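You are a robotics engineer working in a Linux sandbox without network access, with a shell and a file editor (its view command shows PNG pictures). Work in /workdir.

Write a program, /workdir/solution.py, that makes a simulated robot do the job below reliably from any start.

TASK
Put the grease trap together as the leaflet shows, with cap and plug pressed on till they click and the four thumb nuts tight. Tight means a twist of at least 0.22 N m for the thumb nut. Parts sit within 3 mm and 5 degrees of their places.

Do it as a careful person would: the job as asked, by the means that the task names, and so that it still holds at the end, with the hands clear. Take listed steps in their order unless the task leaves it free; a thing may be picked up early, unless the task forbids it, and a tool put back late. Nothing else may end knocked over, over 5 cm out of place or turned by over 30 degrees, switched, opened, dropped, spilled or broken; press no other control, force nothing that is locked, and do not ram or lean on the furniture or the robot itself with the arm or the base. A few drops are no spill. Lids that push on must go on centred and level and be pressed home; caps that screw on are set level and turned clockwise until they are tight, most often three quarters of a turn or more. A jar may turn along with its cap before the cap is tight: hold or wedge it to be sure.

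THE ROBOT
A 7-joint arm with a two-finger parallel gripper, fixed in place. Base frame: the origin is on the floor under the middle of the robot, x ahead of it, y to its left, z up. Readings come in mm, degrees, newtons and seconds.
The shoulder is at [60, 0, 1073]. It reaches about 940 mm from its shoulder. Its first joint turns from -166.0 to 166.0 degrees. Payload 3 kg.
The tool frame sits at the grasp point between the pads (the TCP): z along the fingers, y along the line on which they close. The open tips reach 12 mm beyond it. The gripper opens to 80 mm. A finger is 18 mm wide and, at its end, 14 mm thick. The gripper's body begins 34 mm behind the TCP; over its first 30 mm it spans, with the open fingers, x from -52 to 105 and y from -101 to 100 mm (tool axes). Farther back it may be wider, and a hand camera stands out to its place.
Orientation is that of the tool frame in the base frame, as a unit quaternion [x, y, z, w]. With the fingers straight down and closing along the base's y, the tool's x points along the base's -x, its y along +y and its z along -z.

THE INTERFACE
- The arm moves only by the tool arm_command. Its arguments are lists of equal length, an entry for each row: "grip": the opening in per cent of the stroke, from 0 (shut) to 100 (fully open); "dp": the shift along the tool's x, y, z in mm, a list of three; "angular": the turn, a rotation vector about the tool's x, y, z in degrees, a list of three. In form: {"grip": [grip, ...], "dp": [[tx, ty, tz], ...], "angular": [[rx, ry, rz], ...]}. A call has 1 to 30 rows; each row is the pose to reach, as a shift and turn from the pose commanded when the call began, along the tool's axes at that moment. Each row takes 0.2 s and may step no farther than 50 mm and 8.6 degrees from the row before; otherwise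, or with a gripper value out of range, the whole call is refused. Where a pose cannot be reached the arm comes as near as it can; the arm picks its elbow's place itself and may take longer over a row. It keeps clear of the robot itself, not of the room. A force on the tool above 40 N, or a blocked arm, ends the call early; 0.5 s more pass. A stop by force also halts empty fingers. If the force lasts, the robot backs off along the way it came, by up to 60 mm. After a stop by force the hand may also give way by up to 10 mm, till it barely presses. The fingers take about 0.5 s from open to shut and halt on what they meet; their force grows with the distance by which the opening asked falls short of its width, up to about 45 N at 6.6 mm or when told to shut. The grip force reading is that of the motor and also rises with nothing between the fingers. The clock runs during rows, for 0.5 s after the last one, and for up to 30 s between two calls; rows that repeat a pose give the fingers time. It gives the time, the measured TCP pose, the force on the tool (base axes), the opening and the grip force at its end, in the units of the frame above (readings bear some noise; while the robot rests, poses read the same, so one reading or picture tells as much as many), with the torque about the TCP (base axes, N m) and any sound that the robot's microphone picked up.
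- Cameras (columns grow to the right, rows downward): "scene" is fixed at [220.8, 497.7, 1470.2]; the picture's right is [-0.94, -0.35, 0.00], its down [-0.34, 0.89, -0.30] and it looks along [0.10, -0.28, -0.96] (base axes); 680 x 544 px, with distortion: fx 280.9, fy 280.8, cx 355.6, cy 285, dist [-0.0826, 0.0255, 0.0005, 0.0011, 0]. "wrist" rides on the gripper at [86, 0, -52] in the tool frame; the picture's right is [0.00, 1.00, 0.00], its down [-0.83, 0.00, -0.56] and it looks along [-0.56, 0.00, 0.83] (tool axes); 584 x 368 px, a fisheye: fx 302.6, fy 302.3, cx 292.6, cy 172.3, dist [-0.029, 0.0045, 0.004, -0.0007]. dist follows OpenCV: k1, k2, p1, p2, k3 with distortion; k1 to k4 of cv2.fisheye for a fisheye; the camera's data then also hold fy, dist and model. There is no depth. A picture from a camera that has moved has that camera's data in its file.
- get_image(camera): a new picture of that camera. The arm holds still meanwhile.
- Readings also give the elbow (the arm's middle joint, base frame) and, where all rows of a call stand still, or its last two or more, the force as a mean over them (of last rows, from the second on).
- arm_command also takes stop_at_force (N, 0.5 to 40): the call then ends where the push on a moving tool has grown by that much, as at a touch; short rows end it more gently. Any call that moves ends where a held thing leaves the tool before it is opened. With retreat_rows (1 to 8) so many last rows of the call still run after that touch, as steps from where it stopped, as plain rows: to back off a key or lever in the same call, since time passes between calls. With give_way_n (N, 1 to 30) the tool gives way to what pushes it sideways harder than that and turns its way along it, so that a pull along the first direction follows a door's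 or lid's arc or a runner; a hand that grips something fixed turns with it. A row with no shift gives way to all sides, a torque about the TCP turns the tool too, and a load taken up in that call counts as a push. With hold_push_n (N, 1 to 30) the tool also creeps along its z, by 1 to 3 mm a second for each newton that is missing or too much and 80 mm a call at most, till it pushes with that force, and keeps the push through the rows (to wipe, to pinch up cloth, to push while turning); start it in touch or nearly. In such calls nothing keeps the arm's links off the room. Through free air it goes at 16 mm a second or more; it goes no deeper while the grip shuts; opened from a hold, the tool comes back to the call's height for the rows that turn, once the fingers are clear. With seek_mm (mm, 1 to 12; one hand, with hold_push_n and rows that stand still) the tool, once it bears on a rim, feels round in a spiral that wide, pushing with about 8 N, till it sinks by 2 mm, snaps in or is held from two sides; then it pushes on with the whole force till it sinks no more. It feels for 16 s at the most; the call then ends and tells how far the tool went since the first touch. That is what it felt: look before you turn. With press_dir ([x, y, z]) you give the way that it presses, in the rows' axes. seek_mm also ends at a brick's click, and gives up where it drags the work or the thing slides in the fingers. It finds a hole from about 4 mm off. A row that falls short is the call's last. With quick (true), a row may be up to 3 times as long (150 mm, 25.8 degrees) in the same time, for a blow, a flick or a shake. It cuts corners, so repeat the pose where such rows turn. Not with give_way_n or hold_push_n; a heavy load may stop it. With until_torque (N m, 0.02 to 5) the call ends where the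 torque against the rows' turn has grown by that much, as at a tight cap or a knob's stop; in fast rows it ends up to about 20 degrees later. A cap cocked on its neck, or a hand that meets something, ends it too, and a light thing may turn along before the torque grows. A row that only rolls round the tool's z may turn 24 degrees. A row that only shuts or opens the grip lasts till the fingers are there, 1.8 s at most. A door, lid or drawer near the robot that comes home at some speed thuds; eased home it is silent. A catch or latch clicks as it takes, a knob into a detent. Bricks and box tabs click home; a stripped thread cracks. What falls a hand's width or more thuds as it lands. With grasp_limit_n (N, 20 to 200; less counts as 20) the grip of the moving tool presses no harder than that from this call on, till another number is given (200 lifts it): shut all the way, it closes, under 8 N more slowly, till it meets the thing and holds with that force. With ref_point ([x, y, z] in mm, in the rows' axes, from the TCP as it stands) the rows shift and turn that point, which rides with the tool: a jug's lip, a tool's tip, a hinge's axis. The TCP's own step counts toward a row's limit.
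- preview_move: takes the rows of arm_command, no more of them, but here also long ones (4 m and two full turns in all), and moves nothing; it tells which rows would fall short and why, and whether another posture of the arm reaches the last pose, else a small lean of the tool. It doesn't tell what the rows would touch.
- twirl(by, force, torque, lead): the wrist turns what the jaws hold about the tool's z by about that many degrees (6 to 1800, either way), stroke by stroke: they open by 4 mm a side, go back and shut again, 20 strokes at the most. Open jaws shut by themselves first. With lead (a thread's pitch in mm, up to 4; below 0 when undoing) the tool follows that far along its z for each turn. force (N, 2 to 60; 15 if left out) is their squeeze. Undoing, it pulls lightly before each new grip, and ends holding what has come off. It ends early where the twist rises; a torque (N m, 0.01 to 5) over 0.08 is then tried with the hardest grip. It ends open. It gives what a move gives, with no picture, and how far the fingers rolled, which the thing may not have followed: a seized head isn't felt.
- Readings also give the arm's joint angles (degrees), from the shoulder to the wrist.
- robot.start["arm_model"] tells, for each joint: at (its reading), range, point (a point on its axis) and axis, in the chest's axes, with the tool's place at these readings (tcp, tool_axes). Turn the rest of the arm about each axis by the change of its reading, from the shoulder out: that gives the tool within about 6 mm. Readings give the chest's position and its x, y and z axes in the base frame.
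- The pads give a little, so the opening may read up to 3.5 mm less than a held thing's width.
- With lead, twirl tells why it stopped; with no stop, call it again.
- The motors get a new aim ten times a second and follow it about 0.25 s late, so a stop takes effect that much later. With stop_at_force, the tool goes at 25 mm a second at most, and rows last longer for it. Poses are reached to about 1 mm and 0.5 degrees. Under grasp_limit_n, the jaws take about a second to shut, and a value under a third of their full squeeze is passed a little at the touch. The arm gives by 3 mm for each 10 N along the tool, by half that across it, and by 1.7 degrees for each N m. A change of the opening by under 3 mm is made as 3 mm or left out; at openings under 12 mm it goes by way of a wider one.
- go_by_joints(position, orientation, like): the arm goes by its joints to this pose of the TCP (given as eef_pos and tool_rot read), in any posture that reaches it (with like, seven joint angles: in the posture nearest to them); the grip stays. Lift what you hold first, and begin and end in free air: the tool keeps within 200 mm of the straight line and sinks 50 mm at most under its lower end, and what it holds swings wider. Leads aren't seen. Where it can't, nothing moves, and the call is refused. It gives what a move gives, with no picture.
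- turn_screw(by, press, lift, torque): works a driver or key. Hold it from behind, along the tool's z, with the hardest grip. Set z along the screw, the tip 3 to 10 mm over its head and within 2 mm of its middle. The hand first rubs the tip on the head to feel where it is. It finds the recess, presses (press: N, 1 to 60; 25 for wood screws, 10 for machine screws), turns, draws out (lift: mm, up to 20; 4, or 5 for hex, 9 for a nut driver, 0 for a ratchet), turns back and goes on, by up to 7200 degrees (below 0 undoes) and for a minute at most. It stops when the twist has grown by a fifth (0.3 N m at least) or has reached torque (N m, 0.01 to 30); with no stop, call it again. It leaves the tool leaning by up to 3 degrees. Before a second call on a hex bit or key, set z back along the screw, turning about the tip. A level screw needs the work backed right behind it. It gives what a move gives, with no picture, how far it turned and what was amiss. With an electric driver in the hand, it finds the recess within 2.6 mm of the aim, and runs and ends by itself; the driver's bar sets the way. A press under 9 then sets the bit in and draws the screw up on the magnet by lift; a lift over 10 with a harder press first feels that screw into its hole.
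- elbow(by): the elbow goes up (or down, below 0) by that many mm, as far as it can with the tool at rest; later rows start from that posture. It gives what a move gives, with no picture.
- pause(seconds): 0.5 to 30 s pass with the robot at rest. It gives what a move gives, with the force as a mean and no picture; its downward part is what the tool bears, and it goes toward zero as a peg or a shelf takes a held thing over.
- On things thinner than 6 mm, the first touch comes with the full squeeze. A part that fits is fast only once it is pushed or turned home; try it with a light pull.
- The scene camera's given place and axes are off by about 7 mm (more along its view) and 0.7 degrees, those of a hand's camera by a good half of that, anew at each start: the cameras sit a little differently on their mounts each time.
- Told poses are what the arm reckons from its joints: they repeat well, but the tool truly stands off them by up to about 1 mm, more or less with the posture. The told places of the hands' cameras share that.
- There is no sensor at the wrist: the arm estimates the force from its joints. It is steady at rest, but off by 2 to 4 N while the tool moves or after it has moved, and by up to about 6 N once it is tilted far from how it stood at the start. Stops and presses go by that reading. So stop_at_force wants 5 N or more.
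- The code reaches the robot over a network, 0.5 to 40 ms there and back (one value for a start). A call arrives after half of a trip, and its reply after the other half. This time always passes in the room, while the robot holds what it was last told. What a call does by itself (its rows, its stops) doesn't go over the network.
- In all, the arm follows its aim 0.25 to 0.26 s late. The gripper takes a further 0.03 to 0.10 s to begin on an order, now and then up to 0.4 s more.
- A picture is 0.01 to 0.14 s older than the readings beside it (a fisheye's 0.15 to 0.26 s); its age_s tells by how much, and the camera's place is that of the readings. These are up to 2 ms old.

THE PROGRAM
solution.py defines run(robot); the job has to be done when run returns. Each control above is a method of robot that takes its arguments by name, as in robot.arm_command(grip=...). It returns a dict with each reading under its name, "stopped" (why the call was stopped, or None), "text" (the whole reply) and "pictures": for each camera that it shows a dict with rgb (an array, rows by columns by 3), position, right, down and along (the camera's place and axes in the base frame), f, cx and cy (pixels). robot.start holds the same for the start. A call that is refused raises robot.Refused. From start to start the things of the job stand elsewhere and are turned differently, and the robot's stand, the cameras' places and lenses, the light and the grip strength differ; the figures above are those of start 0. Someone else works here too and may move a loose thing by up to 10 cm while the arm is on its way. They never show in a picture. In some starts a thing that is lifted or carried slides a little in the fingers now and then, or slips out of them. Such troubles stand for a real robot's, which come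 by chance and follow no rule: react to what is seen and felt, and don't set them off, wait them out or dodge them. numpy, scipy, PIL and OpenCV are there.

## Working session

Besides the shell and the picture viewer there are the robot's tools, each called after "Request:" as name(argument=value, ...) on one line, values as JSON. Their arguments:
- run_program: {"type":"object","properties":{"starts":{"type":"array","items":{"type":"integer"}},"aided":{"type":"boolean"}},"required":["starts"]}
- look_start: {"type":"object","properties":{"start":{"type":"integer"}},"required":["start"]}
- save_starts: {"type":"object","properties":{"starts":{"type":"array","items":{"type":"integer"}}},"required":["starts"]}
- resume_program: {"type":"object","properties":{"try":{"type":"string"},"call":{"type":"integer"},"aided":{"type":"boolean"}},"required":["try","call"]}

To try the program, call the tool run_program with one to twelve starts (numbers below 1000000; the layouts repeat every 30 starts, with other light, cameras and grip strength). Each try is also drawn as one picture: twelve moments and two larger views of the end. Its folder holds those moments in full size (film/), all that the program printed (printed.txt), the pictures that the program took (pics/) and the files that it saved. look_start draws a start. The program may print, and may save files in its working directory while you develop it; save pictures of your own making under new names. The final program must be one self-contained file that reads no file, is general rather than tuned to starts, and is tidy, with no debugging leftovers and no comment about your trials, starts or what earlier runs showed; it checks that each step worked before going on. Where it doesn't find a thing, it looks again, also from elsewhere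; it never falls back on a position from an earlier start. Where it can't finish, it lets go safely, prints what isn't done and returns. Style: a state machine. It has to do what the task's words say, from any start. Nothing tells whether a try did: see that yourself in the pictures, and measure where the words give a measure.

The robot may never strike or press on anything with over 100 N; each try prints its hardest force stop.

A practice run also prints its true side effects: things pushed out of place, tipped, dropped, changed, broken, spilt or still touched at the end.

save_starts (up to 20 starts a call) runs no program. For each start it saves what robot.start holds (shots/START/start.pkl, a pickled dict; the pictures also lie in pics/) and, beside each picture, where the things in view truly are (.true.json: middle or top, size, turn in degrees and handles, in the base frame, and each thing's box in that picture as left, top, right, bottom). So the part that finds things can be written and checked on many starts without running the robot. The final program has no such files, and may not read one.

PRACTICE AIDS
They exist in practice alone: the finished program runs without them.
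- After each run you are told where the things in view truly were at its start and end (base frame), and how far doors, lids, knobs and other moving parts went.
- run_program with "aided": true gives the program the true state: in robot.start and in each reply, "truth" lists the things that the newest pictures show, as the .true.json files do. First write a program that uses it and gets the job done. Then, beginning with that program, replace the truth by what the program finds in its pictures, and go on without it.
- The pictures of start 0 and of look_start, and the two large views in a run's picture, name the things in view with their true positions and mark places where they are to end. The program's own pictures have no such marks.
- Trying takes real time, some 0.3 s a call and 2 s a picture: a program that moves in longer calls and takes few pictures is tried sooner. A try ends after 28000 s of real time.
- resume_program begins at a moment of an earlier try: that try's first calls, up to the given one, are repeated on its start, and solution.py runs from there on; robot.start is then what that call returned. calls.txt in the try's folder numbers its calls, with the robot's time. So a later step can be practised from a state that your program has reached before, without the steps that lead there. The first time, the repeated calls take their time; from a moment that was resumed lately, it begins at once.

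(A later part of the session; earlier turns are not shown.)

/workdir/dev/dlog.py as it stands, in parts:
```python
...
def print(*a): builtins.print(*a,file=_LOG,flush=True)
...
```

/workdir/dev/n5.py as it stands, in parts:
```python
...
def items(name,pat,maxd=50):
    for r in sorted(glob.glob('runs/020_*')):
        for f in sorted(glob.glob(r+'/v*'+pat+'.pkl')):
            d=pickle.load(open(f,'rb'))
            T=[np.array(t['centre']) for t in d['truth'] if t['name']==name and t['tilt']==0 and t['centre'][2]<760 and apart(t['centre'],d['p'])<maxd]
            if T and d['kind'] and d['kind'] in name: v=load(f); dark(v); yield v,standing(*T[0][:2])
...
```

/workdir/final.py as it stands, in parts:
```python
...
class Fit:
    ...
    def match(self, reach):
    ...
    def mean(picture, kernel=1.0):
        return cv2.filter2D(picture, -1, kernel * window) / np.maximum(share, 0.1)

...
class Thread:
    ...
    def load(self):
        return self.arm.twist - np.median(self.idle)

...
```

Request:
run_program(starts=[162,163,164,165,168,170,171,172,173,175,177,178], aided=true)

```text
start 162: the program ran to its end; ended at 2225 s after 1394 calls; force stops 1, the hardest at 40 N; side effects: none; picture: runs/050_start162/film.png
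truly, at the start (base frame, mm): grease trap middle [517.0, 453.0, 828.0], turned -50.0 degrees; screen plate middle [874.0, 334.0, 817.0], turned -40.0 degrees; weir plate middle [825.0, 276.0, 817.0], turned -40.0 degrees; scum plate middle [849.0, 305.0, 817.0], turned -40.0 degrees; strainer basket middle [754.0, 221.0, 779.0], turned 39.0 degrees; dip pipe middle [682.0, 41.0, 799.0], turned -114.0 degrees; trap lid middle [257.0, 669.0, 756.0], turned -138.0 degrees; nylon washer middle [367.0, 285.0, 744.0], turned 173.0 degrees; nylon washer middle [590.0, 170.0, 744.0], turned 123.0 degrees; nylon washer middle [458.0, 234.0, 744.0], turned 42.0 degrees; nylon washer middle [748.0, 97.0, 744.0], turned 5.0 degrees; pipe cap middle [603.0, 72.0, 753.0], turned -59.0 degrees; sampling plug middle [652.0, 145.0, 752.0], turned 167.0 degrees; thumb nut middle [253.0, 443.0, 753.0], turned 148.0 degrees; thumb nut middle [303.0, 402.0, 753.0], turned 131.0 degrees; thumb nut middle [343.0, 353.0, 753.0], turned 128.0 degrees
truly, at the end (base frame, mm): grease trap middle [521.0, 435.0, 828.0], turned -32.0 degrees; screen plate middle [874.0, 334.0, 817.0], turned -40.0 degrees; weir plate middle [825.0, 276.0, 817.0], turned -40.0 degrees; scum plate middle [849.0, 305.0, 817.0], turned -40.0 degrees; strainer basket middle [754.0, 221.0, 779.0], turned 39.0 degrees; dip pipe middle [682.0, 41.0, 799.0], turned -114.0 degrees; trap lid middle [520.0, 436.0, 909.0], turned -32.0 degrees; nylon washer middle [505.0, 561.0, 901.0], turned -150.0 degrees; nylon washer middle [537.0, 309.0, 902.0], turned -57.0 degrees; nylon washer middle [401.0, 395.0, 902.0], turned 69.0 degrees; pipe cap middle [603.0, 72.0, 753.0], turned -59.0 degrees; sampling plug middle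 [652.0, 145.0, 752.0], turned 167.0 degrees; thumb nut middle [506.0, 561.0, 919.0], turned 13.0 degrees; thumb nut middle [303.0, 402.0, 753.0], turned 131.0 degrees; thumb nut middle [343.0, 353.0, 753.0], turned 128.0 degrees; thumb nut middle [421.0, 305.0, 753.0], turned 134.0 degrees
cycles 40 nut (np.float64(-80.0), np.float64(98.0)) [('nut', (np.float64(80.0), np.float64(98.0)), 246.0)] 2600 r
SUMMARY 3400 r 2224.6 s lost:washer retake:washer left 0

start 163: the program ran to its end; ended at 2250 s after 1430 calls; force stops 0; side effects: none; picture: runs/050_start163/film.png
truly, at the start (base frame, mm): grease trap middle [559.0, 325.0, 828.0], turned -89.0 degrees; screen plate middle [611.0, 17.0, 817.0], turned -88.0 degrees; weir plate middle [535.0, 14.0, 817.0], turned -88.0 degrees; scum plate middle [573.0, 15.0, 817.0], turned -88.0 degrees; strainer basket middle [442.0, 55.0, 779.0], turned -1.0 degrees; dip pipe middle [426.0, -92.0, 799.0], turned -94.0 degrees; trap lid middle [460.0, 713.0, 756.0], turned -14.0 degrees; nylon washer middle [345.0, 189.0, 744.0], turned 127.0 degrees; nylon washer middle [392.0, 273.0, 744.0], turned 71.0 degrees; nylon washer middle [329.0, 271.0, 744.0], turned 70.0 degrees; nylon washer middle [308.0, 441.0, 744.0], turned -15.0 degrees; pipe cap middle [358.0, -3.0, 753.0], turned 161.0 degrees; sampling plug middle [782.0, 113.0, 752.0], turned -132.0 degrees; thumb nut middle [357.0, 515.0, 753.0], turned 77.0 degrees; thumb nut middle [406.0, 342.0, 753.0], turned 100.0 degrees; thumb nut middle [368.0, 418.0, 753.0], turned 7.0 degrees
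truly, at the end (base frame, mm): grease trap middle [574.0, 296.0, 828.0], turned -86.0 degrees; screen plate middle [611.0, 17.0, 817.0], turned -88.0 degrees; weir plate middle [535.0, 14.0, 817.0], turned -88.0 degrees; scum plate middle [573.0, 15.0, 817.0], turned -88.0 degrees; strainer basket middle [442.0, 55.0, 779.0], turned -1.0 degrees; dip pipe middle [426.0, -92.0, 799.0], turned -94.0 degrees; trap lid middle [574.0, 296.0, 909.0], turned -86.0 degrees; nylon washer middle [677.0, 224.0, 901.0], turned 18.0 degrees; nylon washer middle [482.0, 211.0, 902.0], turned -89.0 degrees; nylon washer middle [665.0, 383.0, 901.0], turned 66.0 degrees; nylon washer middle [470.0, 370.0, 902.0], turned 147.0 degrees; pipe cap middle [358.0, -3.0, 753.0], turned 161.0 degrees; sampling plug middle [782.0, 113.0, 752.0], turned -132.0 degrees; thumb nut middle [666.0, 383.0, 919.0], turned -162.0 degrees; thumb nut middle [406.0, 342.0, 753.0], turned 100.0 degrees; thumb nut middle [368.0, 418.0, 753.0], turned 7.0 degrees
cycles 41 nut (np.float64(-80.0), np.float64(98.0)) [] 2642 r
SUMMARY 3362 r 2249.9 s  left 0

start 164: the program ran to its end; ended at 2175 s after 1317 calls; force stops 0; side effects: none; picture: runs/050_start164/film.png
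truly, at the start (base frame, mm): grease trap middle [400.0, 585.0, 828.0], turned -43.0 degrees; screen plate middle [678.0, 441.0, 817.0], turned -61.0 degrees; weir plate middle [612.0, 404.0, 817.0], turned -61.0 degrees; scum plate middle [645.0, 422.0, 817.0], turned -61.0 degrees; strainer basket middle [558.0, 326.0, 779.0], turned 45.0 degrees; dip pipe middle [695.0, 269.0, 799.0], turned -35.0 degrees; trap lid middle [132.0, 778.0, 756.0], turned -42.0 degrees; nylon washer middle [305.0, 395.0, 744.0], turned 117.0 degrees; nylon washer middle [384.0, 277.0, 744.0], turned 59.0 degrees; nylon washer middle [478.0, 280.0, 744.0], turned 46.0 degrees; nylon washer middle [489.0, 200.0, 744.0], turned -142.0 degrees; pipe cap middle [594.0, 119.0, 753.0], turned 44.0 degrees; sampling plug middle [426.0, 311.0, 752.0], turned -38.0 degrees; thumb nut middle [118.0, 570.0, 753.0], turned -40.0 degrees; thumb nut middle [263.0, 488.0, 753.0], turned 145.0 degrees; thumb nut middle [360.0, 354.0, 753.0], turned 73.0 degrees
truly, at the end (base frame, mm): grease trap middle [407.0, 566.0, 828.0], turned -29.0 degrees; screen plate middle [678.0, 441.0, 817.0], turned -61.0 degrees; weir plate middle [612.0, 404.0, 817.0], turned -61.0 degrees; scum plate middle [645.0, 422.0, 817.0], turned -61.0 degrees; strainer basket middle [558.0, 326.0, 779.0], turned 45.0 degrees; dip pipe middle [695.0, 269.0, 799.0], turned -35.0 degrees; trap lid middle [407.0, 565.0, 909.0], turned -29.0 degrees; nylon washer middle [385.0, 690.0, 901.0], turned 127.0 degrees; nylon washer middle [524.0, 613.0, 901.0], turned -104.0 degrees; nylon washer middle [290.0, 519.0, 902.0], turned 122.0 degrees; nylon washer middle [430.0, 441.0, 902.0], turned 106.0 degrees; pipe cap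 middle [594.0, 119.0, 753.0], turned 44.0 degrees; sampling plug middle [426.0, 311.0, 752.0], turned -38.0 degrees; thumb nut middle [384.0, 690.0, 919.0], turned 72.0 degrees; thumb nut middle [360.0, 354.0, 753.0], turned 73.0 degrees; grease trap leaflet middle [364.0, 976.0, 873.0], turned -41.0 degrees
cycles 44 nut (np.float64(-80.0), np.float64(98.0)) [('turn', (np.float64(-80.0), np.float64(-98.0)), 143.0)] 2656 r
SUMMARY 3504 r 2174.8 s back_off:washer left 0

start 165: the program ran to its end; ended at 2215 s after 1580 calls; force stops 0; side effects: none; picture: runs/050_start165/film.png
truly, at the start (base frame, mm): grease trap middle [495.0, 573.0, 828.0], turned -46.0 degrees; screen plate middle [756.0, 460.0, 817.0], turned -13.0 degrees; weir plate middle [739.0, 386.0, 817.0], turned -13.0 degrees; scum plate middle [747.0, 423.0, 817.0], turned -13.0 degrees; strainer basket middle [649.0, 283.0, 779.0], turned 41.0 degrees; dip pipe middle [608.0, 134.0, 799.0], turned -30.0 degrees; trap lid middle [211.0, 753.0, 756.0], turned -134.0 degrees; nylon washer middle [489.0, 374.0, 744.0], turned 127.0 degrees; nylon washer middle [602.0, 222.0, 744.0], turned -52.0 degrees; nylon washer middle [495.0, 260.0, 744.0], turned -85.0 degrees; nylon washer middle [408.0, 308.0, 744.0], turned 136.0 degrees; pipe cap middle [700.0, 171.0, 753.0], turned 48.0 degrees; sampling plug middle [529.0, 199.0, 752.0], turned -73.0 degrees; thumb nut middle [287.0, 498.0, 753.0], turned 151.0 degrees; thumb nut middle [261.0, 566.0, 753.0], turned -137.0 degrees; thumb nut middle [345.0, 440.0, 753.0], turned -27.0 degrees
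truly, at the end (base frame, mm): grease trap middle [499.0, 570.0, 828.0], turned -41.0 degrees; screen plate middle [756.0, 460.0, 817.0], turned -13.0 degrees; weir plate middle [739.0, 386.0, 817.0], turned -13.0 degrees; scum plate middle [747.0, 423.0, 817.0], turned -13.0 degrees; strainer basket middle [717.0, 291.0, 779.0], turned 42.0 degrees; dip pipe middle [608.0, 134.0, 799.0], turned -30.0 degrees; trap lid middle [499.0, 572.0, 909.0], turned -41.0 degrees; nylon washer middle [624.0, 592.0, 901.0], turned 31.0 degrees; nylon washer middle [375.0, 549.0, 902.0], turned 149.0 degrees; nylon washer middle [495.0, 443.0, 902.0], turned 151.0 degrees; nylon washer middle [503.0, 697.0, 901.0], turned 147.0 degrees; pipe cap middle [700.0, 171.0, 753.0], turned 48.0 degrees; sampling plug middle [529.0, 199.0, 752.0], turned -73.0 degrees; thumb nut middle [212.0, 754.0, 753.0], turned 164.0 degrees; thumb nut middle [503.0, 697.0, 919.0], turned -116.0 degrees; thumb nut middle [345.0, 440.0, 753.0], turned -27.0 degrees
cycles 44 nut (np.float64(-80.0), np.float64(98.0)) [] 2650 r
SUMMARY 3623 r 2215.3 s set_down:thumb left 0

start 168: the program ran to its end; ended at 2358 s after 1457 calls; force stops 1, the hardest at 40 N; side effects: none; picture: runs/050_start168/film.png
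truly, at the start (base frame, mm): grease trap middle [431.0, 572.0, 828.0], turned -46.0 degrees; screen plate middle [763.0, 496.0, 817.0], turned -34.0 degrees; weir plate middle [720.0, 433.0, 817.0], turned -34.0 degrees; scum plate middle [742.0, 464.0, 817.0], turned -34.0 degrees; strainer basket middle [547.0, 310.0, 779.0], turned 52.0 degrees; dip pipe middle [776.0, 279.0, 799.0], turned 172.0 degrees; trap lid middle [126.0, 787.0, 756.0], turned -73.0 degrees; nylon washer middle [613.0, 449.0, 744.0], turned -65.0 degrees; nylon washer middle [405.0, 251.0, 744.0], turned -83.0 degrees; nylon washer middle [210.0, 476.0, 744.0], turned -56.0 degrees; nylon washer middle [422.0, 372.0, 744.0], turned -59.0 degrees; pipe cap middle [715.0, 220.0, 753.0], turned -142.0 degrees; sampling plug middle [505.0, 214.0, 752.0], turned 101.0 degrees; thumb nut middle [287.0, 493.0, 753.0], turned 112.0 degrees; thumb nut middle [219.0, 571.0, 753.0], turned 30.0 degrees; thumb nut middle [246.0, 431.0, 753.0], turned -114.0 degrees
truly, at the end (base frame, mm): grease trap middle [431.0, 569.0, 828.0], turned -41.0 degrees; screen plate middle [763.0, 496.0, 817.0], turned -34.0 degrees; weir plate middle [730.0, 427.0, 817.0], turned -35.0 degrees; scum plate middle [745.0, 462.0, 817.0], turned -35.0 degrees; strainer basket middle [547.0, 310.0, 779.0], turned 52.0 degrees; dip pipe middle [776.0, 279.0, 799.0], turned 172.0 degrees; trap lid middle [430.0, 570.0, 909.0], turned -41.0 degrees; nylon washer middle [307.0, 547.0, 902.0], turned 108.0 degrees; nylon washer middle [434.0, 696.0, 901.0], turned -50.0 degrees; nylon washer middle [429.0, 442.0, 902.0], turned 108.0 degrees; nylon washer middle [555.0, 592.0, 901.0], turned 153.0 degrees; pipe cap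 middle [715.0, 220.0, 753.0], turned -142.0 degrees; sampling plug middle [505.0, 214.0, 752.0], turned 101.0 degrees; thumb nut middle [287.0, 493.0, 753.0], turned 112.0 degrees; thumb nut middle [219.0, 571.0, 753.0], turned 30.0 degrees; thumb nut middle [434.0, 696.0, 919.0], turned 44.0 degrees
cycles 40 nut (np.float64(-80.0), np.float64(98.0)) [] 2636 r
SUMMARY 3596 r 2358.0 s back_off:washer back_off:washer back_off:washer left 0

start 170: the program ran to its end; ended at 1931 s after 1362 calls; force stops 0; side effects: none; picture: runs/050_start170/film.png
truly, at the start (base frame, mm): grease trap middle [500.0, 563.0, 828.0], turned -45.0 degrees; screen plate middle [787.0, 414.0, 817.0], turned -75.0 degrees; weir plate middle [714.0, 394.0, 817.0], turned -75.0 degrees; scum plate middle [751.0, 404.0, 817.0], turned -75.0 degrees; strainer basket middle [644.0, 271.0, 779.0], turned 41.0 degrees; dip pipe middle [623.0, 158.0, 799.0], turned 167.0 degrees; trap lid middle [175.0, 822.0, 756.0], turned -134.0 degrees; nylon washer middle [343.0, 475.0, 744.0], turned 49.0 degrees; nylon washer middle [320.0, 430.0, 744.0], turned 131.0 degrees; nylon washer middle [448.0, 353.0, 744.0], turned 161.0 degrees; nylon washer middle [699.0, 142.0, 744.0], turned -44.0 degrees; pipe cap middle [548.0, 214.0, 753.0], turned -107.0 degrees; sampling plug middle [479.0, 258.0, 752.0], turned -49.0 degrees; thumb nut middle [511.0, 318.0, 753.0], turned -165.0 degrees; thumb nut middle [294.0, 510.0, 753.0], turned 175.0 degrees; thumb nut middle [204.0, 537.0, 753.0], turned 99.0 degrees
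truly, at the end (base frame, mm): grease trap middle [508.0, 572.0, 828.0], turned -46.0 degrees; screen plate middle [787.0, 414.0, 817.0], turned -75.0 degrees; weir plate middle [714.0, 394.0, 817.0], turned -75.0 degrees; scum plate middle [751.0, 404.0, 817.0], turned -75.0 degrees; strainer basket middle [644.0, 271.0, 779.0], turned 41.0 degrees; dip pipe middle [623.0, 158.0, 799.0], turned 167.0 degrees; trap lid middle [507.0, 571.0, 909.0], turned -46.0 degrees; nylon washer middle [383.0, 561.0, 902.0], turned 105.0 degrees; nylon washer middle [493.0, 446.0, 902.0], turned -73.0 degrees; nylon washer middle [523.0, 697.0, 901.0], turned 154.0 degrees; nylon washer middle [633.0, 582.0, 901.0], turned 51.0 degrees; pipe cap middle [548.0, 214.0, 753.0], turned -107.0 degrees; sampling plug middle [479.0, 258.0, 752.0], turned -49.0 degrees; thumb nut middle [511.0, 318.0, 753.0], turned -165.0 degrees; thumb nut middle [523.0, 697.0, 919.0], turned -154.0 degrees; thumb nut middle [197.0, 538.0, 753.0], turned 100.0 degrees
cycles 44 nut (np.float64(-80.0), np.float64(98.0)) [('nut', (np.float64(-80.0), np.float64(-98.0)), 156.0)] 2494 r
SUMMARY 3557 r 1930.8 s set_down:thumb left 0

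start 171: the program ran to its end; ended at 2371 s after 1420 calls; force stops 0; side effects: none; picture: runs/050_start171/film.png
truly, at the start (base frame, mm): grease trap middle [354.0, 566.0, 828.0], turned -45.0 degrees; screen plate middle [665.0, 477.0, 817.0], turned -15.0 degrees; weir plate middle [645.0, 403.0, 817.0], turned -15.0 degrees; scum plate middle [655.0, 440.0, 817.0], turned -15.0 degrees; strainer basket middle [516.0, 359.0, 779.0], turned 39.0 degrees; dip pipe middle [540.0, 158.0, 799.0], turned 58.0 degrees; trap lid middle [37.0, 781.0, 756.0], turned -46.0 degrees; nylon washer middle [427.0, 290.0, 744.0], turned -59.0 degrees; nylon washer middle [251.0, 372.0, 744.0], turned -116.0 degrees; nylon washer middle [260.0, 442.0, 744.0], turned -9.0 degrees; nylon washer middle [579.0, 75.0, 744.0], turned -49.0 degrees; pipe cap middle [397.0, 235.0, 753.0], turned -58.0 degrees; sampling plug middle [626.0, 190.0, 752.0], turned 134.0 degrees; thumb nut middle [99.0, 563.0, 753.0], turned -178.0 degrees; thumb nut middle [133.0, 504.0, 753.0], turned 106.0 degrees; thumb nut middle [175.0, 429.0, 753.0], turned 126.0 degrees
truly, at the end (base frame, mm): grease trap middle [359.0, 568.0, 828.0], turned -43.0 degrees; screen plate middle [665.0, 477.0, 817.0], turned -15.0 degrees; weir plate middle [645.0, 403.0, 817.0], turned -15.0 degrees; scum plate middle [655.0, 440.0, 817.0], turned -15.0 degrees; strainer basket middle [516.0, 359.0, 779.0], turned 39.0 degrees; dip pipe middle [540.0, 158.0, 799.0], turned 58.0 degrees; trap lid middle [359.0, 568.0, 909.0], turned -43.0 degrees; nylon washer middle [352.0, 442.0, 902.0], turned 28.0 degrees; nylon washer middle [366.0, 695.0, 901.0], turned -55.0 degrees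; nylon washer middle [234.0, 550.0, 902.0], turned -131.0 degrees; nylon washer middle [484.0, 586.0, 901.0], turned -100.0 degrees; pipe cap middle [397.0, 235.0, 753.0], turned -58.0 degrees; sampling plug middle [626.0, 190.0, 752.0], turned 134.0 degrees; thumb nut middle [99.0, 563.0, 753.0], turned -178.0 degrees; thumb nut middle [133.0, 504.0, 753.0], turned 106.0 degrees; thumb nut middle [195.0, 445.0, 754.0], turned 81.0 degrees
cycles 44 nut (np.float64(-80.0), np.float64(98.0)) [('turn', (np.float64(80.0), np.float64(-98.0)), 65.0)] 2607 r
SUMMARY 3543 r 2371.3 s set_down:washer set_down:washer lost:thumb left 0

start 172: the program ran to its end; ended at 2916 s after 1422 calls; force stops 0; side effects: none; picture: runs/050_start172/film.png
truly, at the start (base frame, mm): grease trap middle [410.0, 581.0, 828.0], turned -45.0 degrees; screen plate middle [674.0, 410.0, 817.0], turned -45.0 degrees; weir plate middle [620.0, 356.0, 817.0], turned -45.0 degrees; scum plate middle [647.0, 383.0, 817.0], turned -45.0 degrees; strainer basket middle [569.0, 295.0, 779.0], turned 45.0 degrees; dip pipe middle [560.0, 99.0, 799.0], turned 133.0 degrees; trap lid middle [111.0, 770.0, 756.0], turned -139.0 degrees; nylon washer middle [363.0, 408.0, 744.0], turned -57.0 degrees; nylon washer middle [348.0, 313.0, 744.0], turned 119.0 degrees; nylon washer middle [668.0, 198.0, 744.0], turned -79.0 degrees; nylon washer middle [670.0, 588.0, 744.0], turned 76.0 degrees; pipe cap middle [476.0, 243.0, 753.0], turned 126.0 degrees; sampling plug middle [393.0, 356.0, 752.0], turned -4.0 degrees; thumb nut middle [170.0, 494.0, 753.0], turned -35.0 degrees; thumb nut middle [240.0, 520.0, 753.0], turned 13.0 degrees; thumb nut middle [297.0, 431.0,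 753.0], turned -101.0 degrees
truly, at the end (base frame, mm): grease trap middle [415.0, 565.0, 828.0], turned -36.0 degrees; screen plate middle [674.0, 410.0, 817.0], turned -45.0 degrees; weir plate middle [620.0, 356.0, 817.0], turned -45.0 degrees; scum plate middle [647.0, 383.0, 817.0], turned -45.0 degrees; strainer basket middle [569.0, 295.0, 779.0], turned 45.0 degrees; dip pipe middle [560.0, 99.0, 799.0], turned 133.0 degrees; trap lid middle [414.0, 565.0, 909.0], turned -36.0 degrees; nylon washer middle [372.0, 458.0, 744.0], turned -56.0 degrees; nylon washer middle [408.0, 691.0, 901.0], turned 153.0 degrees; nylon washer middle [421.0, 439.0, 902.0], turned 115.0 degrees; nylon washer middle [670.0, 588.0, 744.0], turned 76.0 degrees; pipe cap middle [476.0, 243.0, 753.0], turned 126.0 degrees; sampling plug middle [393.0, 356.0, 752.0], turned -4.0 degrees; thumb nut middle [170.0, 494.0, 753.0], turned -35.0 degrees; thumb nut middle [240.0, 520.0, 753.0], turned 13.0 degrees; thumb nut middle [408.0, 692.0, 919.0], turned 70.0 degrees
cycles 44 nut (np.float64(-80.0), np.float64(98.0)) [] 1801 r
SUMMARY 3526 r 2916.4 s back_off:washer back_off:washer back_off:washer back_off:washer back_off:washer back_off:washer back_off:washer back_off:washer back_off:washer search:washer back_off:washer search:washer STUCK:Stuck('30 attempts to find it have failed') search:washer back_off:washer back_off:washer back_off:washer search:washer search:washer STUCK:Stuck('18 attempts to follow a faint sighting have failed') left 0

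start 173: the program ran to its end; ended at 2287 s after 1420 calls; force stops 0; side effects: none; picture: runs/050_start173/film.png
truly, at the start (base frame, mm): grease trap middle [484.0, 289.0, 828.0], turned -46.0 degrees; screen plate middle [807.0, 143.0, 817.0], turned -35.0 degrees; weir plate middle [763.0, 81.0, 817.0], turned -35.0 degrees; scum plate middle [785.0, 112.0, 817.0], turned -35.0 degrees; strainer basket middle [620.0, -1.0, 779.0], turned 41.0 degrees; dip pipe middle [503.0, 55.0, 799.0], turned -53.0 degrees; trap lid middle [193.0, 521.0, 756.0], turned -16.0 degrees; nylon washer middle [643.0, 159.0, 744.0], turned -70.0 degrees; nylon washer middle [409.0, 57.0, 744.0], turned -147.0 degrees; nylon washer middle [727.0, 254.0, 744.0], turned -155.0 degrees; nylon washer middle [546.0, -52.0, 744.0], turned -57.0 degrees; pipe cap middle [622.0, -131.0, 753.0], turned -101.0 degrees; sampling plug middle [366.0, 187.0, 752.0], turned 145.0 degrees; thumb nut middle [261.0, 201.0, 753.0], turned 156.0 degrees; thumb nut middle [294.0, 262.0, 753.0], turned -156.0 degrees; thumb nut middle [400.0, 134.0, 753.0], turned 41.0 degrees
truly, at the end (base frame, mm): grease trap middle [494.0, 196.0, 828.0], turned -22.0 degrees; screen plate middle [807.0, 143.0, 817.0], turned -35.0 degrees; weir plate middle [763.0, 81.0, 817.0], turned -35.0 degrees; scum plate middle [786.0, 109.0, 818.0], turned -35.0 degrees; strainer basket middle [665.0, -36.0, 779.0], turned 40.0 degrees; dip pipe middle [503.0, 55.0, 799.0], turned -53.0 degrees; trap lid middle [493.0, 196.0, 909.0], turned -22.0 degrees; nylon washer middle [533.0, 75.0, 902.0], turned -18.0 degrees; nylon washer middle [604.0, 258.0, 901.0], turned -107.0 degrees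; nylon washer middle [457.0, 316.0, 901.0], turned 115.0 degrees; nylon washer middle [384.0, 134.0, 902.0], turned -15.0 degrees; pipe cap middle [622.0, -131.0, 753.0], turned -101.0 degrees; sampling plug middle [356.0, 141.0, 752.0], turned 83.0 degrees; thumb nut middle [605.0, 257.0, 919.0], turned -34.0 degrees; thumb nut middle [294.0, 262.0, 753.0], turned -156.0 degrees; thumb nut middle [399.0, 127.0, 753.0], turned 30.0 degrees
cycles 39 nut (np.float64(80.0), np.float64(98.0)) [] 2647 r
SUMMARY 3599 r 2287.4 s back_off:washer back_off:washer back_off:washer left 0

start 175: the program ran to its end; ended at 1959 s after 1330 calls; force stops 0; side effects: none; picture: runs/050_start175/film.png
truly, at the start (base frame, mm): grease trap middle [626.0, 453.0, 828.0], turned -130.0 degrees; screen plate middle [845.0, 299.0, 817.0], turned -22.0 degrees; weir plate middle [816.0, 229.0, 817.0], turned -22.0 degrees; scum plate middle [830.0, 264.0, 817.0], turned -22.0 degrees; strainer basket middle [676.0, 177.0, 779.0], turned 55.0 degrees; dip pipe middle [767.0, 83.0, 799.0], turned 124.0 degrees; trap lid middle [232.0, 639.0, 756.0], turned 121.0 degrees; nylon washer middle [530.0, 143.0, 744.0], turned -148.0 degrees; nylon washer middle [496.0, 195.0, 744.0], turned -15.0 degrees; nylon washer middle [594.0, 138.0, 744.0], turned 145.0 degrees; nylon washer middle [495.0, 262.0, 744.0], turned 131.0 degrees; pipe cap middle [617.0, 86.0, 753.0], turned 129.0 degrees; sampling plug middle [729.0, -22.0, 752.0], turned 98.0 degrees; thumb nut middle [366.0, 464.0, 753.0], turned -32.0 degrees; thumb nut middle [383.0, 351.0, 753.0], turned 165.0 degrees; thumb nut middle [400.0, 264.0, 753.0], turned -80.0 degrees
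truly, at the end (base frame, mm): grease trap middle [626.0, 447.0, 828.0], turned -127.0 degrees; screen plate middle [845.0, 299.0, 817.0], turned -22.0 degrees; weir plate middle [816.0, 229.0, 817.0], turned -22.0 degrees; scum plate middle [830.0, 264.0, 817.0], turned -22.0 degrees; strainer basket middle [676.0, 177.0, 779.0], turned 55.0 degrees; dip pipe middle [767.0, 83.0, 799.0], turned 124.0 degrees; trap lid middle [626.0, 447.0, 909.0], turned -127.0 degrees; nylon washer middle [752.0, 451.0, 901.0], turned -139.0 degrees; nylon washer middle [605.0, 578.0, 902.0], turned -29.0 degrees; nylon washer middle [656.0, 325.0, 901.0], turned -135.0 degrees; nylon washer middle [500.0, 443.0, 902.0], turned -81.0 degrees; pipe cap middle [617.0, 86.0, 753.0], turned 129.0 degrees; sampling plug middle [729.0, -22.0, 752.0], turned 98.0 degrees; thumb nut middle [424.0, 482.0, 753.0], turned -35.0 degrees; thumb nut middle [753.0, 451.0, 919.0], turned 179.0 degrees; thumb nut middle [400.0, 264.0, 753.0], turned -80.0 degrees
cycles 44 nut (np.float64(-80.0), np.float64(98.0)) [('nut', (np.float64(-80.0), np.float64(-98.0)), 201.0), ('turn', (np.float64(80.0), np.float64(98.0)), 351.0)] 2586 r
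SUMMARY 3580 r 1959.2 s back_off:thumb left 0

start 177: the program ran to its end; ended at 2140 s after 1469 calls; force stops 0; side effects: none; picture: runs/050_start177/film.png
truly, at the start (base frame, mm): grease trap middle [389.0, 601.0, 828.0], turned -45.0 degrees; screen plate middle [709.0, 488.0, 817.0], turned -69.0 degrees; weir plate middle [638.0, 461.0, 817.0], turned -69.0 degrees; scum plate middle [674.0, 475.0, 817.0], turned -69.0 degrees; strainer basket middle [512.0, 325.0, 779.0], turned 57.0 degrees; dip pipe middle [671.0, 269.0, 799.0], turned 149.0 degrees; trap lid middle [61.0, 834.0, 756.0], turned 137.0 degrees; nylon washer middle [267.0, 444.0, 744.0], turned -156.0 degrees; nylon washer middle [298.0, 490.0, 744.0], turned 63.0 degrees; nylon washer middle [157.0, 503.0, 744.0], turned -78.0 degrees; nylon washer middle [393.0, 376.0, 744.0], turned 134.0 degrees; pipe cap middle [485.0, 214.0, 753.0], turned 169.0 degrees; sampling plug middle [394.0, 267.0, 752.0], turned 3.0 degrees; thumb nut middle [110.0, 619.0, 753.0], turned -9.0 degrees; thumb nut middle [204.0, 541.0, 753.0], turned -38.0 degrees; thumb nut middle [233.0, 489.0, 753.0], turned 135.0 degrees
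truly, at the end (base frame, mm): grease trap middle [429.0, 572.0, 828.0], turned -29.0 degrees; screen plate middle [709.0, 488.0, 817.0], turned -69.0 degrees; weir plate middle [638.0, 461.0, 817.0], turned -69.0 degrees; scum plate middle [674.0, 475.0, 817.0], turned -69.0 degrees; strainer basket middle [512.0, 325.0, 779.0], turned 57.0 degrees; dip pipe middle [671.0, 269.0, 799.0], turned 149.0 degrees; trap lid middle [428.0, 572.0, 909.0], turned -29.0 degrees; nylon washer middle [452.0, 447.0, 902.0], turned -38.0 degrees; nylon washer middle [546.0, 618.0, 901.0], turned -56.0 degrees; nylon washer middle [407.0, 696.0, 901.0], turned -57.0 degrees; nylon washer middle [312.0, 525.0, 902.0], turned -98.0 degrees; pipe cap middle [485.0, 214.0, 753.0], turned 169.0 degrees; sampling plug middle [394.0, 267.0, 752.0], turned 3.0 degrees; thumb nut middle [110.0, 619.0, 753.0], turned -9.0 degrees; thumb nut middle [407.0, 696.0, 919.0], turned 28.0 degrees; thumb nut middle [233.0, 489.0, 753.0], turned 135.0 degrees
cycles 40 nut (np.float64(-80.0), np.float64(98.0)) [] 2629 r
SUMMARY 3648 r 2140.3 s lost:lid draw_out:lid set_down:lid left 0

start 178: the program ran to its end; ended at 1639 s after 1134 calls; force stops 0; side effects: none; picture: runs/050_start178/film.png
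truly, at the start (base frame, mm): grease trap middle [360.0, 624.0, 828.0], turned -44.0 degrees; screen plate middle [714.0, 528.0, 817.0], turned -38.0 degrees; weir plate middle [667.0, 468.0, 817.0], turned -38.0 degrees; scum plate middle [690.0, 498.0, 817.0], turned -38.0 degrees; strainer basket middle [501.0, 383.0, 779.0], turned 54.0 degrees; dip pipe middle [367.0, 368.0, 799.0], turned -101.0 degrees; trap lid middle [55.0, 843.0, 756.0], turned 2.0 degrees; nylon washer middle [511.0, 184.0, 744.0], turned 160.0 degrees; nylon washer middle [448.0, 301.0, 744.0], turned 178.0 degrees; nylon washer middle [284.0, 472.0, 744.0], turned 102.0 degrees; nylon washer middle [463.0, 233.0, 744.0], turned -134.0 degrees; pipe cap middle [560.0, 239.0, 753.0], turned 131.0 degrees; sampling plug middle [245.0, 401.0, 752.0], turned -30.0 degrees; thumb nut middle [96.0, 563.0, 753.0], turned 18.0 degrees; thumb nut middle [210.0, 529.0, 753.0], turned -162.0 degrees; thumb nut middle [172.0, 581.0, 753.0], turned -29.0 degrees
truly, at the end (base frame, mm): grease trap middle [390.0, 612.0, 828.0], turned -30.0 degrees; screen plate middle [714.0, 528.0, 817.0], turned -38.0 degrees; weir plate middle [667.0, 468.0, 817.0], turned -38.0 degrees; scum plate middle [690.0, 498.0, 817.0], turned -38.0 degrees; strainer basket middle [501.0, 383.0, 779.0], turned 54.0 degrees; dip pipe middle [367.0, 368.0, 799.0], turned -101.0 degrees; trap lid middle [389.0, 612.0, 909.0], turned -30.0 degrees; nylon washer middle [369.0, 737.0, 901.0], turned -129.0 degrees; nylon washer middle [507.0, 657.0, 901.0], turned -77.0 degrees; nylon washer middle [272.0, 567.0, 902.0], turned 158.0 degrees; pipe cap middle [560.0, 239.0, 753.0], turned 131.0 degrees; sampling plug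 middle [245.0, 401.0, 752.0], turned -30.0 degrees; thumb nut middle [370.0, 737.0, 919.0], turned 59.0 degrees; thumb nut middle [210.0, 529.0, 753.0], turned -162.0 degrees; thumb nut middle [172.0, 581.0, 753.0], turned -29.0 degrees; thumb nut middle [331.0, 441.0, 753.0], turned -129.0 degrees
cycles 44 nut (np.float64(-80.0), np.float64(98.0)) [('turn', (np.float64(80.0), np.float64(-98.0)), 298.0), ('turn', (np.float64(80.0), np.float64(98.0)), 239.0)] 1880 r
SUMMARY 2710 r 1638.8 s  left 0
```

```bash
cd /workdir; grep -h -A1 "   gone" runs/050_*/log.txt | cut -c1-260 | grep -v "^--" | sed 's/np.float64//g'; python3 - <<'E'
import glob,numpy as np,re
P=[];W=[]
for f in glob.glob('runs/050_*/log.txt'):
    cur=[]
    for l in open(f):
        if l.startswith('   P '): P.append([float(x) for x in l.split()[1:]])
        if l.startswith('      W '):
            m=re.match(r'\s+W (\S+) (\S+) \[(.*)\]',l); cur.append((float(m[1]),float(m[2]),float(m[3].split(',')[0]) if m[3] else np.nan))
            if len(cur)==4: W.append(cur); cur=[]
P=np.array(P);print(len(P)); print(np.histogram(P[:,3]%18,18,(0,18))[0]); ok=P[:,4]>=0; print('roll',np.unique(((P[ok,4]-P[ok,3])+180)%360-180,return_counts=True))
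W=np.array(W); print(W.shape); print('yaw change in feels',np.unique(np.diff(W[:,:,2],axis=1),return_counts=True))
w=W[:,:,0]-W[:,:,0].mean(1,keepdims=True); est=np.degrees(np.angle((w*np.exp(10j*np.radians(W[:,:,1]))).sum(1)))/10
e=(est-W[:,-1,2]+18)%36-18; print(np.sort(e).round(1))
E
```

```text
   gone ((80.0), (98.0)) [([506.0, 562.0, 901.0], 0), ([535.0, 310.0, 902.0], 0), ([647.0, 657.0, 747.0], 0), ([401.0, 398.0, 902.0], 0)]
   P 37 80.0 -98.0 341.0 328.0
   gone ((-80.0), (-98.0)) [([394.0, 458.0, 902.0], 0), ([407.0, 711.0, 901.0], 0), ([525.0, 603.0, 901.0], 0)]
   JUMP turn ((-80.0), (-98.0)) 143.0
   gone ((-80.0), (-98.0)) [([486.0, 436.0, 902.0], 0), ([511.0, 688.0, 901.0], 0), ([623.0, 576.0, 901.0], 0)]
   P 1 80.0 -98.0 176.0 176.0
   gone ((80.0), (-98.0)) [([346.0, 439.0, 902.0], 0), ([231.0, 551.0, 902.0], 0), ([482.0, 580.0, 902.0], 0), ([367.0, 692.0, 901.0], 0)]
   JUMP turn ((80.0), (-98.0)) 65.0
   gone ((-80.0), (-98.0)) [([598.0, 579.0, 902.0], 0), ([504.0, 448.0, 902.0], 0), ([756.0, 448.0, 901.0], 0), ([655.0, 323.0, 902.0], 0)]
   P 11 80.0 -98.0 294.0 298.0
   gone ((80.0), (98.0)) [([651.0, 325.0, 901.0], 0), ([752.0, 449.0, 901.0], 0), ([501.0, 450.0, 902.0], 0), ([596.0, 584.0, 902.0], 0)]
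   JUMP turn ((80.0), (98.0)) 351.0
   gone ((80.0), (-98.0)) [([352.0, 496.0, 902.0], 0), ([236.0, 606.0, 902.0], 0), ([487.0, 639.0, 901.0], 0), ([370.0, 750.0, 901.0], 0)]
   JUMP turn ((80.0), (-98.0)) 298.0
   gone ((80.0), (98.0)) [([489.0, 639.0, 901.0], 0), ([371.0, 749.0, 901.0], 0), ([357.0, 495.0, 902.0], 0), ([240.0, 603.0, 902.0], 0)]
   JUMP turn ((80.0), (98.0)) 239.0
1191
[73 65 56 62 61 67 65 70 80 60 70 66 72 63 65 62 60 74]
roll (array([-46., -24., -17., -16., -13.,  -6.,  -5.,  -4.,  -3.,  -2.,  -1.,
         0.,   1.,   2.,   3.,   4.,   6.,   9.,  16.]), array([   1,    1,    1,    2,    2,    1,    2,    2,    1,    3,   67,
       1055,   42,    1,    2,    1,    1,    1,    2]))
(46, 4, 3)
yaw change in feels (array([-8., -5., -4., -3., -2., -1.,  0.,  1.,  2.,  3., 14.]), array([ 1,  3,  3,  3,  2,  9, 98, 14,  3,  1,  1]))
[-3.3 -2.4 -2.3 -2.2 -1.6 -1.5 -1.2 -1.  -1.  -0.9 -0.8 -0.8 -0.7 -0.7
 -0.6 -0.5 -0.5 -0.5 -0.5 -0.4  0.   0.2  0.3  0.4  0.5  0.6  0.6  0.9
  0.9  1.   1.2  1.3  1.3  1.4  1.4  1.6  1.7  1.9  1.9  1.9  2.1  2.7
  3.2  3.8  4.5  7.9]
```

```bash
cd /workdir; cat > dev/jumps.py <<'E'
import pickle,glob,numpy as np,sys,re
n=0
for r in sorted(glob.glob('runs/0[2-9]*')):
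    fs=sorted(glob.glob(r+'/v*.pkl'))
    if len(fs)<30 or '050' in r[:9]: continue
    seat={}; lid=None; done=set(); nuts={}; got=0
    for f in fs[10:]:
        d=pickle.load(open(f,'rb')); T=d.get('truth') or []
        L=[t for t in T if 'lid' in t['name'] and t['centre'][2]>900]
        if not L or L[0]['centre'][2]>912: continue
        lid=L[0]; a=np.radians(lid['yaw']); R=np.array([[np.cos(a),np.sin(a)],[-np.sin(a),np.cos(a)]])
        def loc(t):
            l=R@(np.array(t['centre'][:2])-lid['centre'][:2]); return (int(np.sign(l[0])),int(np.sign(l[1]))),np.hypot(*(np.abs(l)-(80,98)))
        W=[t for t in T if 'washer' in t['name']]; now={}
        for t in W:
            k,off=loc(t)
            if off<2.5 and 899<t['centre'][2]<903.5: now[k]=(t['yaw']-lid['yaw'])%360
        odd=[t for t in W if t['centre'][2]>890 and (loc(t)[1]>3.5 or t['centre'][2]>904) and np.linalg.norm(np.subtract(t['centre'],d['p']))>25]
        for k in seat:
            if k not in now and k not in done and ([t for t in odd if loc(t)[0]==k] or (len(W)>=3 and d['seat'] and (np.sign(d['seat'][0]),np.sign(d['seat'][1]))==k and 'bring' not in f and not d['held'])):
                done.add(k); print(r[5:],f.split('/')[-1][:-4],'stud',k,'rel',seat[k],'nut',nuts.get(k),'at work',d['seat'] and (int(np.sign(d['seat'][0])),int(np.sign(d['seat'][1]))),d['kind'],'nuts',{q:v[0] for q,v in nuts.items()},[(round(loc(t)[1]),t['centre'][2],t['tilt']) for t in odd if loc(t)[0]==k])
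        seat.update(now)
        for t in T:
            if 'nut' in t['name'] and t['centre'][2]>910 and loc(t)[1]<3 and t['centre'][2]<926: nuts[loc(t)[0]]=(t['centre'][2],(t['yaw']-lid['yaw'])%360)
    n+=len(nuts)>=2
print(n,'runs with nuts')
E
python3 dev/jumps.py; grep -h "JUMP" runs/040*/log.txt | sed 's/np.float64//g'; grep -n -B3 -A1 "above 40\|40 N" runs/050_start162/log.txt runs/050_start168/log.txt | cut -c1-200 | head -30
```

```text
020_start90 v068_check stud (1, 1) rel 348.0 nut None at work (-1, 1) thumb nut nuts {(-1, -1): 919.0} [(12, 904.0, 0)]
020_start93 v131_check stud (1, 1) rel 178.0 nut None at work (1, 1) thumb nut nuts {(-1, -1): 919.0, (-1, 1): 919.0} []
020_start94 v068_check stud (1, -1) rel 161.0 nut None at work (1, 1) thumb nut nuts {} [(35, 902.0, 180)]
020_start94 v072_check stud (-1, -1) rel 1.0 nut None at work (-1, -1) thumb nut nuts {(1, 1): 919.0} []
023_start121 v099_approach stud (1, 1) rel 299.0 nut None at work (1, 1) thumb nut nuts {(-1, 1): 919.0, (1, -1): 919.0} []
023_start129 v092_approach stud (1, -1) rel 263.0 nut None at work (1, -1) thumb nut nuts {(1, 1): 919.0, (-1, -1): 919.0, (-1, 1): 919.0} []
023_start132 v082_find stud (1, 1) rel 85.0 nut None at work (1, 1) thumb nut nuts {(-1, 1): 919.0, (1, -1): 919.0} []
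023_start142 v108_approach stud (-1, -1) rel 87.0 nut None at work (-1, -1) thumb nut nuts {(-1, 1): 919.0, (1, -1): 919.0} []
023_start143 v079_find stud (1, 1) rel 278.0 nut None at work (-1, 1) washer nuts {} [(28, 902.0, 180)]
023_start143 v129_check stud (1, -1) rel 4.0 nut None at work (-1, -1) thumb nut nuts {(1, 1): 919.0} [(8, 903.0, 173)]
027_start132 v099_tighten stud (1, -1) rel 199.0 nut (920.0, 103.0) at work (1, -1) thumb nut nuts {(-1, 1): 919.0, (1, -1): 920.0, (1, 1): 920.0} []
027_start137 v093_check stud (1, -1) rel 202.0 nut (920.0, 294.0) at work (-1, 1) thumb nut nuts {(1, -1): 920.0, (1, 1): 920.0, (-1, -1): 920.0} [(9, 909.0, 1)]
027_start142 v120_approach stud (-1, -1) rel 89.0 nut None at work (-1, -1) thumb nut nuts {(-1, 1): 920.0, (1, -1): 920.0} []
033_start119 v110_check stud (-1, -1) rel 176.0 nut (919.0, 245.0) at work (1, 1) thumb nut nuts {(-1, 1): 919.0, (1, -1): 919.0, (-1, -1): 919.0} [(11, 909.0, 0)]
033_start120 v116_tighten stud (-1, 1) rel 166.0 nut (919.0, 105.0) at work (-1, 1) thumb nut nuts {(1, 1): 919.0, (-1, 1): 919.0, (1, -1): 919.0} []
033_start135 v098_tighten stud (1, -1) rel 17.0 nut (920.0, 43.0) at work (1, -1) thumb nut nuts {(-1, 1): 919.0, (1, -1): 920.0, (1, 1): 920.0} []
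033_start136 v101_tighten stud (-1, -1) rel 178.0 nut (920.0, 153.0) at work (-1, -1) thumb nut nuts {(1, 1): 919.0, (-1, -1): 920.0, (1, -1): 920.0} []
033_start136 v108_check stud (-1, 1) rel 68.0 nut None at work (1, 1) thumb nut nuts {(1, 1): 919.0, (-1, -1): 919.0, (1, -1): 919.0} [(4, 908.0, 2)]
039_start150 v085_find stud (-1, 1) rel 347.0 nut None at work (-1, 1) thumb nut nuts {(-1, -1): 920.0} []
039_start151 v117_find stud (-1, -1) rel 310.0 nut None at work (-1, -1) thumb nut nuts {(-1, 1): 920.0, (1, -1): 920.0, (1, 1): 920.0} []
039_start157 v094_check stud (-1, -1) rel 123.0 nut None at work (-1, -1) thumb nut nuts {(-1, 1): 920.0, (1, -1): 921.0, (1, 1): 920.0} []
039_start158 v101_check stud (-1, -1) rel 338.0 nut None at work (-1, 1) thumb nut nuts {(-1, 1): 919.0, (1, -1): 920.0, (1, 1): 919.0} [(10, 909.0, 0)]
039_start161 v103_find stud (-1, -1) rel 219.0 nut None at work (-1, -1) thumb nut nuts {(-1, 1): 920.0, (1, -1): 920.0, (1, 1): 920.0} []
040_start180 v065_check stud (1, -1) rel 6.0 nut (920.0, 348.0) at work (1, -1) thumb nut nuts {(-1, -1): 919.0, (-1, 1): 919.0, (1, -1): 920.0} []
040_start184 v071_experiment stud (-1, -1) rel 175.0 nut (919.0, 43.0) at work (1, -1) thumb nut nuts {(-1, 1): 919.0, (1, 1): 919.0, (-1, -1): 919.0} [(8, 908.0, 0)]
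040_start188 v064_check stud (-1, -1) rel 339.0 nut None at work (-1, -1) thumb nut nuts {(-1, 1): 919.0, (1, -1): 919.0, (1, 1): 919.0} []
040_start190 v043_find stud (1, -1) rel 176.0 nut None at work (1, -1) thumb nut nuts {(-1, 1): 920.0} []
040_start191 v045_approach stud (1, -1) rel 160.0 nut None at work (1, -1) thumb nut nuts {(-1, 1): 920.0} []
040_start206 v060_approach stud (-1, -1) rel 283.0 nut None at work (-1, -1) thumb nut nuts {(-1, 1): 921.0, (1, -1): 920.0} []
040_start209 v066_experiment stud (-1, -1) rel 176.0 nut (919.0, 249.0) at work (1, -1) thumb nut nuts {(-1, 1): 919.0, (1, -1): 919.0, (-1, -1): 919.0} [(9, 907.0, 4)]
041_start163 v103_check stud (1, -1) rel 205.0 nut (919.0, 320.0) at work (-1, 1) thumb nut nuts {(-1, 1): 919.0, (1, -1): 919.0, (-1, -1): 919.0} [(9, 909.0, 0)]
70 runs with nuts
JUMP A3in nut((-80.0), (98.0)) washer((-80.0), (-98.0)) rel 176 c508
JUMP A1in nut((-80.0), (98.0)) washer((-80.0), (-98.0)) rel 176 c430
runs/050_start162/log.txt-696-   P 36 -80.0 -98.0 110.0 111.0
runs/050_start162/log.txt-697-    look v091_experiment [507.1 562.  959.6] spin 129 err [0.3 0.1 0.6] q3 -8.3
runs/050_start162/log.txt-698-      fit track_trap [ 0.1 -0.2  0.   0.   0.   0.4] sup 0.82 shown 0.28
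runs/050_start162/log.txt:699:      >> 2148.4 [506.7 562.2 929.2] [-3.4 -2.2  3.9] open 34.2 ['heard: thud', 'stopped in row 2: the force on the tool passed its limit at 40 N (the readings are from af
runs/050_start162/log.txt-700-      load -0.19 turned 2307 step 8 t 2148.4 F [-3.4 -2.2  3.9] open 34.2 d [0.3 0.5 0.2] da 0.0
--
runs/050_start168/log.txt-590-   P 28 80.0 -98.0 102.0 102.0
runs/050_start168/log.txt-591-   P 28 80.0 98.0 156.0 156.0
runs/050_start168/log.txt-592-   P 28 -80.0 -98.0 70.0 70.0
runs/050_start168/log.txt:593:      >> 1910.8 [555.7 589.2 914.4] [ 0.7  0.5 -1.5] open 33.7 ['stopped in row 1: the force on the tool passed its limit at 40 N (the readings are from after the stop); 
runs/050_start168/log.txt-594-    look v085_experiment [436.4 696.4 959.1] spin 130 err [ 0.4  0.6 -0.3] q3 3.7
```

```bash
cd /workdir; grep -n -B6 -A12 "lost washer" runs/050_start162/log.txt | cut -c1-190 | head -40; grep -h -B4 "back_off washer" runs/050_start168/log.txt runs/050_start164/log.txt | cut -c1-200 | head -24; grep -n -A3 "retake washer\|step_back" runs/023_start143/log.txt runs/020_start90/*.txt runs/020_start94/*.txt | grep "\] " | cut -c1-150 | head -20
```

```text
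86-    look v022_approach [458.6 234.6 803.8] spin 10 err [0.8 0.2 0.1] q3 3.4
87-      fit_part approach [458.3 234.6 740. ] tilt 0 [0.6 0.2 0.  0.  0.  0. ] sup 0.85 shown 1.00
88-      view sup 0.85
89-[188s c94 249r] take washer 
90-[198s c98 257r] bring washer held [ 0.5  0.  13.5] open 24.2 F [-2.5 -2.6 -1.5]
91-      >> 199.8 [491.2 316.2 959.8] [-1.6 -2.7 -0.3] open 0.0 ['heard: thud', 'stopped in row 4: the held thing left the tool; the commanded pose is now the measured one']
92:[200s c99 259r] lost washer at [491.2 316.2 959.8] local [  87.2 -109.5  219.8]
93-    look v023_lost [ 434.6  275.2 1080.5] spin -0 err [-0.2  0.4  0.5] q3 7.2
94-      truth nylon washer [539.0, 578.0, 902.0] tilt 0 local [-79.8  97.6 162. ]
95-      truth nylon washer [590.0, 170.0, 744.0] tilt 0 local [ 262.5 -130.2    4. ]
96-      truth nylon washer [597.0, 255.0, 744.0] tilt 0 local [202.7 -69.4   4. ]
97-      truth nylon washer [748.0, 97.0, 744.0] tilt 0 local [420.9 -58.2   4. ]
98-      noted thum(252,441)1.50 plug(653,146)1.33 bask(772,-64)0.41 bask(787,88)0.34 dip(682,44)0.83 wash(836,67)0.36 scum(862,71)0.16 wash(597,256)0.47 wash(891,234F)0.29 wash(841,612F)0.2
99-[204s c104 265r] check washer sounds thud
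100-    look v024_check [ 470.7  311.2 1009.8] spin -0 err [-0.6  0.1 -0.2] q3 8.4
101-      truth nylon washer [539.0, 578.0, 902.0] tilt 0 local [-79.8  97.6 162. ]
102-      truth nylon washer [590.0, 170.0, 744.0] tilt 0 local [ 262.5 -130.2    4. ]
103-      truth nylon washer [597.0, 255.0, 744.0] tilt 0 local [202.7 -69.4   4. ]
104-      truth nylon washer [748.0, 97.0, 744.0] tilt 0 local [420.9 -58.2   4. ]
    look v035_approach [612.6 448.1 803.6] spin 110 err [-0.3 -0.4 -0.1] q3 1.9
      fit_part approach [612.9 448.6 740. ] tilt 0 [-0.  0.  0.  0.  0.  0.] sup 0.85 shown 1.00
      view sup 0.85
[350s c206 407r] take washer 
[352s c207 409r] back_off washer 
--
      truth nylon washer [558.0, 583.0, 902.0] tilt 0 local [ 81.6  97.7 162. ]
      fit_part approach [613.4 448.5 740. ] tilt 0 [0.7 0.1 0.  0.  0.  0. ] sup 0.79 shown 1.00
      view sup 0.79
[393s c222 453r] take washer 
[395s c223 455r] back_off washer 
--
      truth nylon washer [558.0, 583.0, 902.0] tilt 0 local [ 81.6  97.7 162. ]
      fit_part approach [613.1 448.8 740. ] tilt 0 [0.4 0.3 0.  0.  0.  0. ] sup 0.85 shown 1.00
      view sup 0.85
[430s c231 497r] take washer 
[433s c232 508r] back_off washer 
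--
[330s c191 428r] approach washer at [477.7 281.2 740. ] tilt 0 pitch 4 roll 0 off 0 slant 0 swerve 0 aside False spin -10 room 6
    look v035_approach [477.7 281.6 803. ] spin -10 err [-0.   0.4 -1.3] q3 4.4
      fit_part approach [477.5 278.8 740. ] tilt 0 [-0.3 -2.4  0.   0.   0.   0. ] sup 0.04 shown 1.00
      view sup 0.04
[346s c194 436r] back_off washer 
runs/023_start143/log.txt:581:[1070s c447 1096r] step_back thumb nut 
runs/023_start143/log.txt:582:    look v108_step_back [ 549.1  265.9 1039.9] spin 0 err [ 0.3  0.5 -0.1] q3 -5.7
runs/023_start143/log.txt-583-      truth nylon washer [498.0, 415.0, 902.0] tilt 0 local [-81.6  97.2 162. ]
runs/023_start143/log.txt-584-      truth nylon washer [469.0, 164.0, 902.0] tilt 180 local [ 79.7 -97.3 162. ]
runs/023_start143/log.txt-585-      truth nylon washer [733.0, 205.0, 749.0] tilt 20 local [232.6 121.8   9. ]
runs/023_start143/log.txt:844:[1741s c707 2536r] step_back thumb nut 
runs/023_start143/log.txt:845:    look v142_step_back [ 402.7  137.7 1040. ] spin -0 err [-1.  -0.2  0. ] q3 18.8
runs/023_start143/log.txt-846-      truth nylon washer [500.0, 415.0, 901.0] tilt 0 local [-80.8  97.2 161. ]
runs/023_start143/log.txt-847-      truth nylon washer [456.0, 165.0, 902.0] tilt 179 local [  70.6 -106.5  162. ]
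runs/023_start143/log.txt-848-      truth nylon washer [610.0, 299.0, 901.0] tilt 0 local [ 79.   97.5 161. ]
runs/023_start143/log.txt:933:[1834s c753 2627r] retake washer 
runs/023_start143/log.txt-934-    look v157_retake [ 414.7  150.8 1039.6] spin 0 err [ 0.3 -0.3 -0.4] q3 -11.0
runs/023_start143/log.txt-935-      truth nylon washer [500.0, 408.0, 901.0] tilt 0 local [-80.7  96.  161. ]
runs/023_start143/log.txt-936-      truth nylon washer [432.0, 163.0, 902.0] tilt 180 local [  73.9 -105.9  162. ]
runs/023_start143/log.txt:1008:[1892s c786 2695r] retake washer 
runs/023_start143/log.txt-1009-    look v167_retake [ 394.2  147.5 1040.6] spin -0 err [0.  0.2 0.6] q3 -12.1
runs/023_start143/log.txt-1010-      truth nylon washer [499.0, 399.0, 901.0] tilt 0 local [-80.4  96.1 161. ]
runs/023_start143/log.txt-1011-      truth nylon washer [412.0, 162.0, 902.0] tilt 179 local [  72.6 -104.7  162. ]
runs/023_start143/log.txt:1097:[1958s c823 2772r] retake washer 
runs/023_start143/log.txt-1098-    look v179_retake [ 377.3  145.9 1039.6] spin 0 err [ 0.1  0.1 -0.4] q3 -13.4
```

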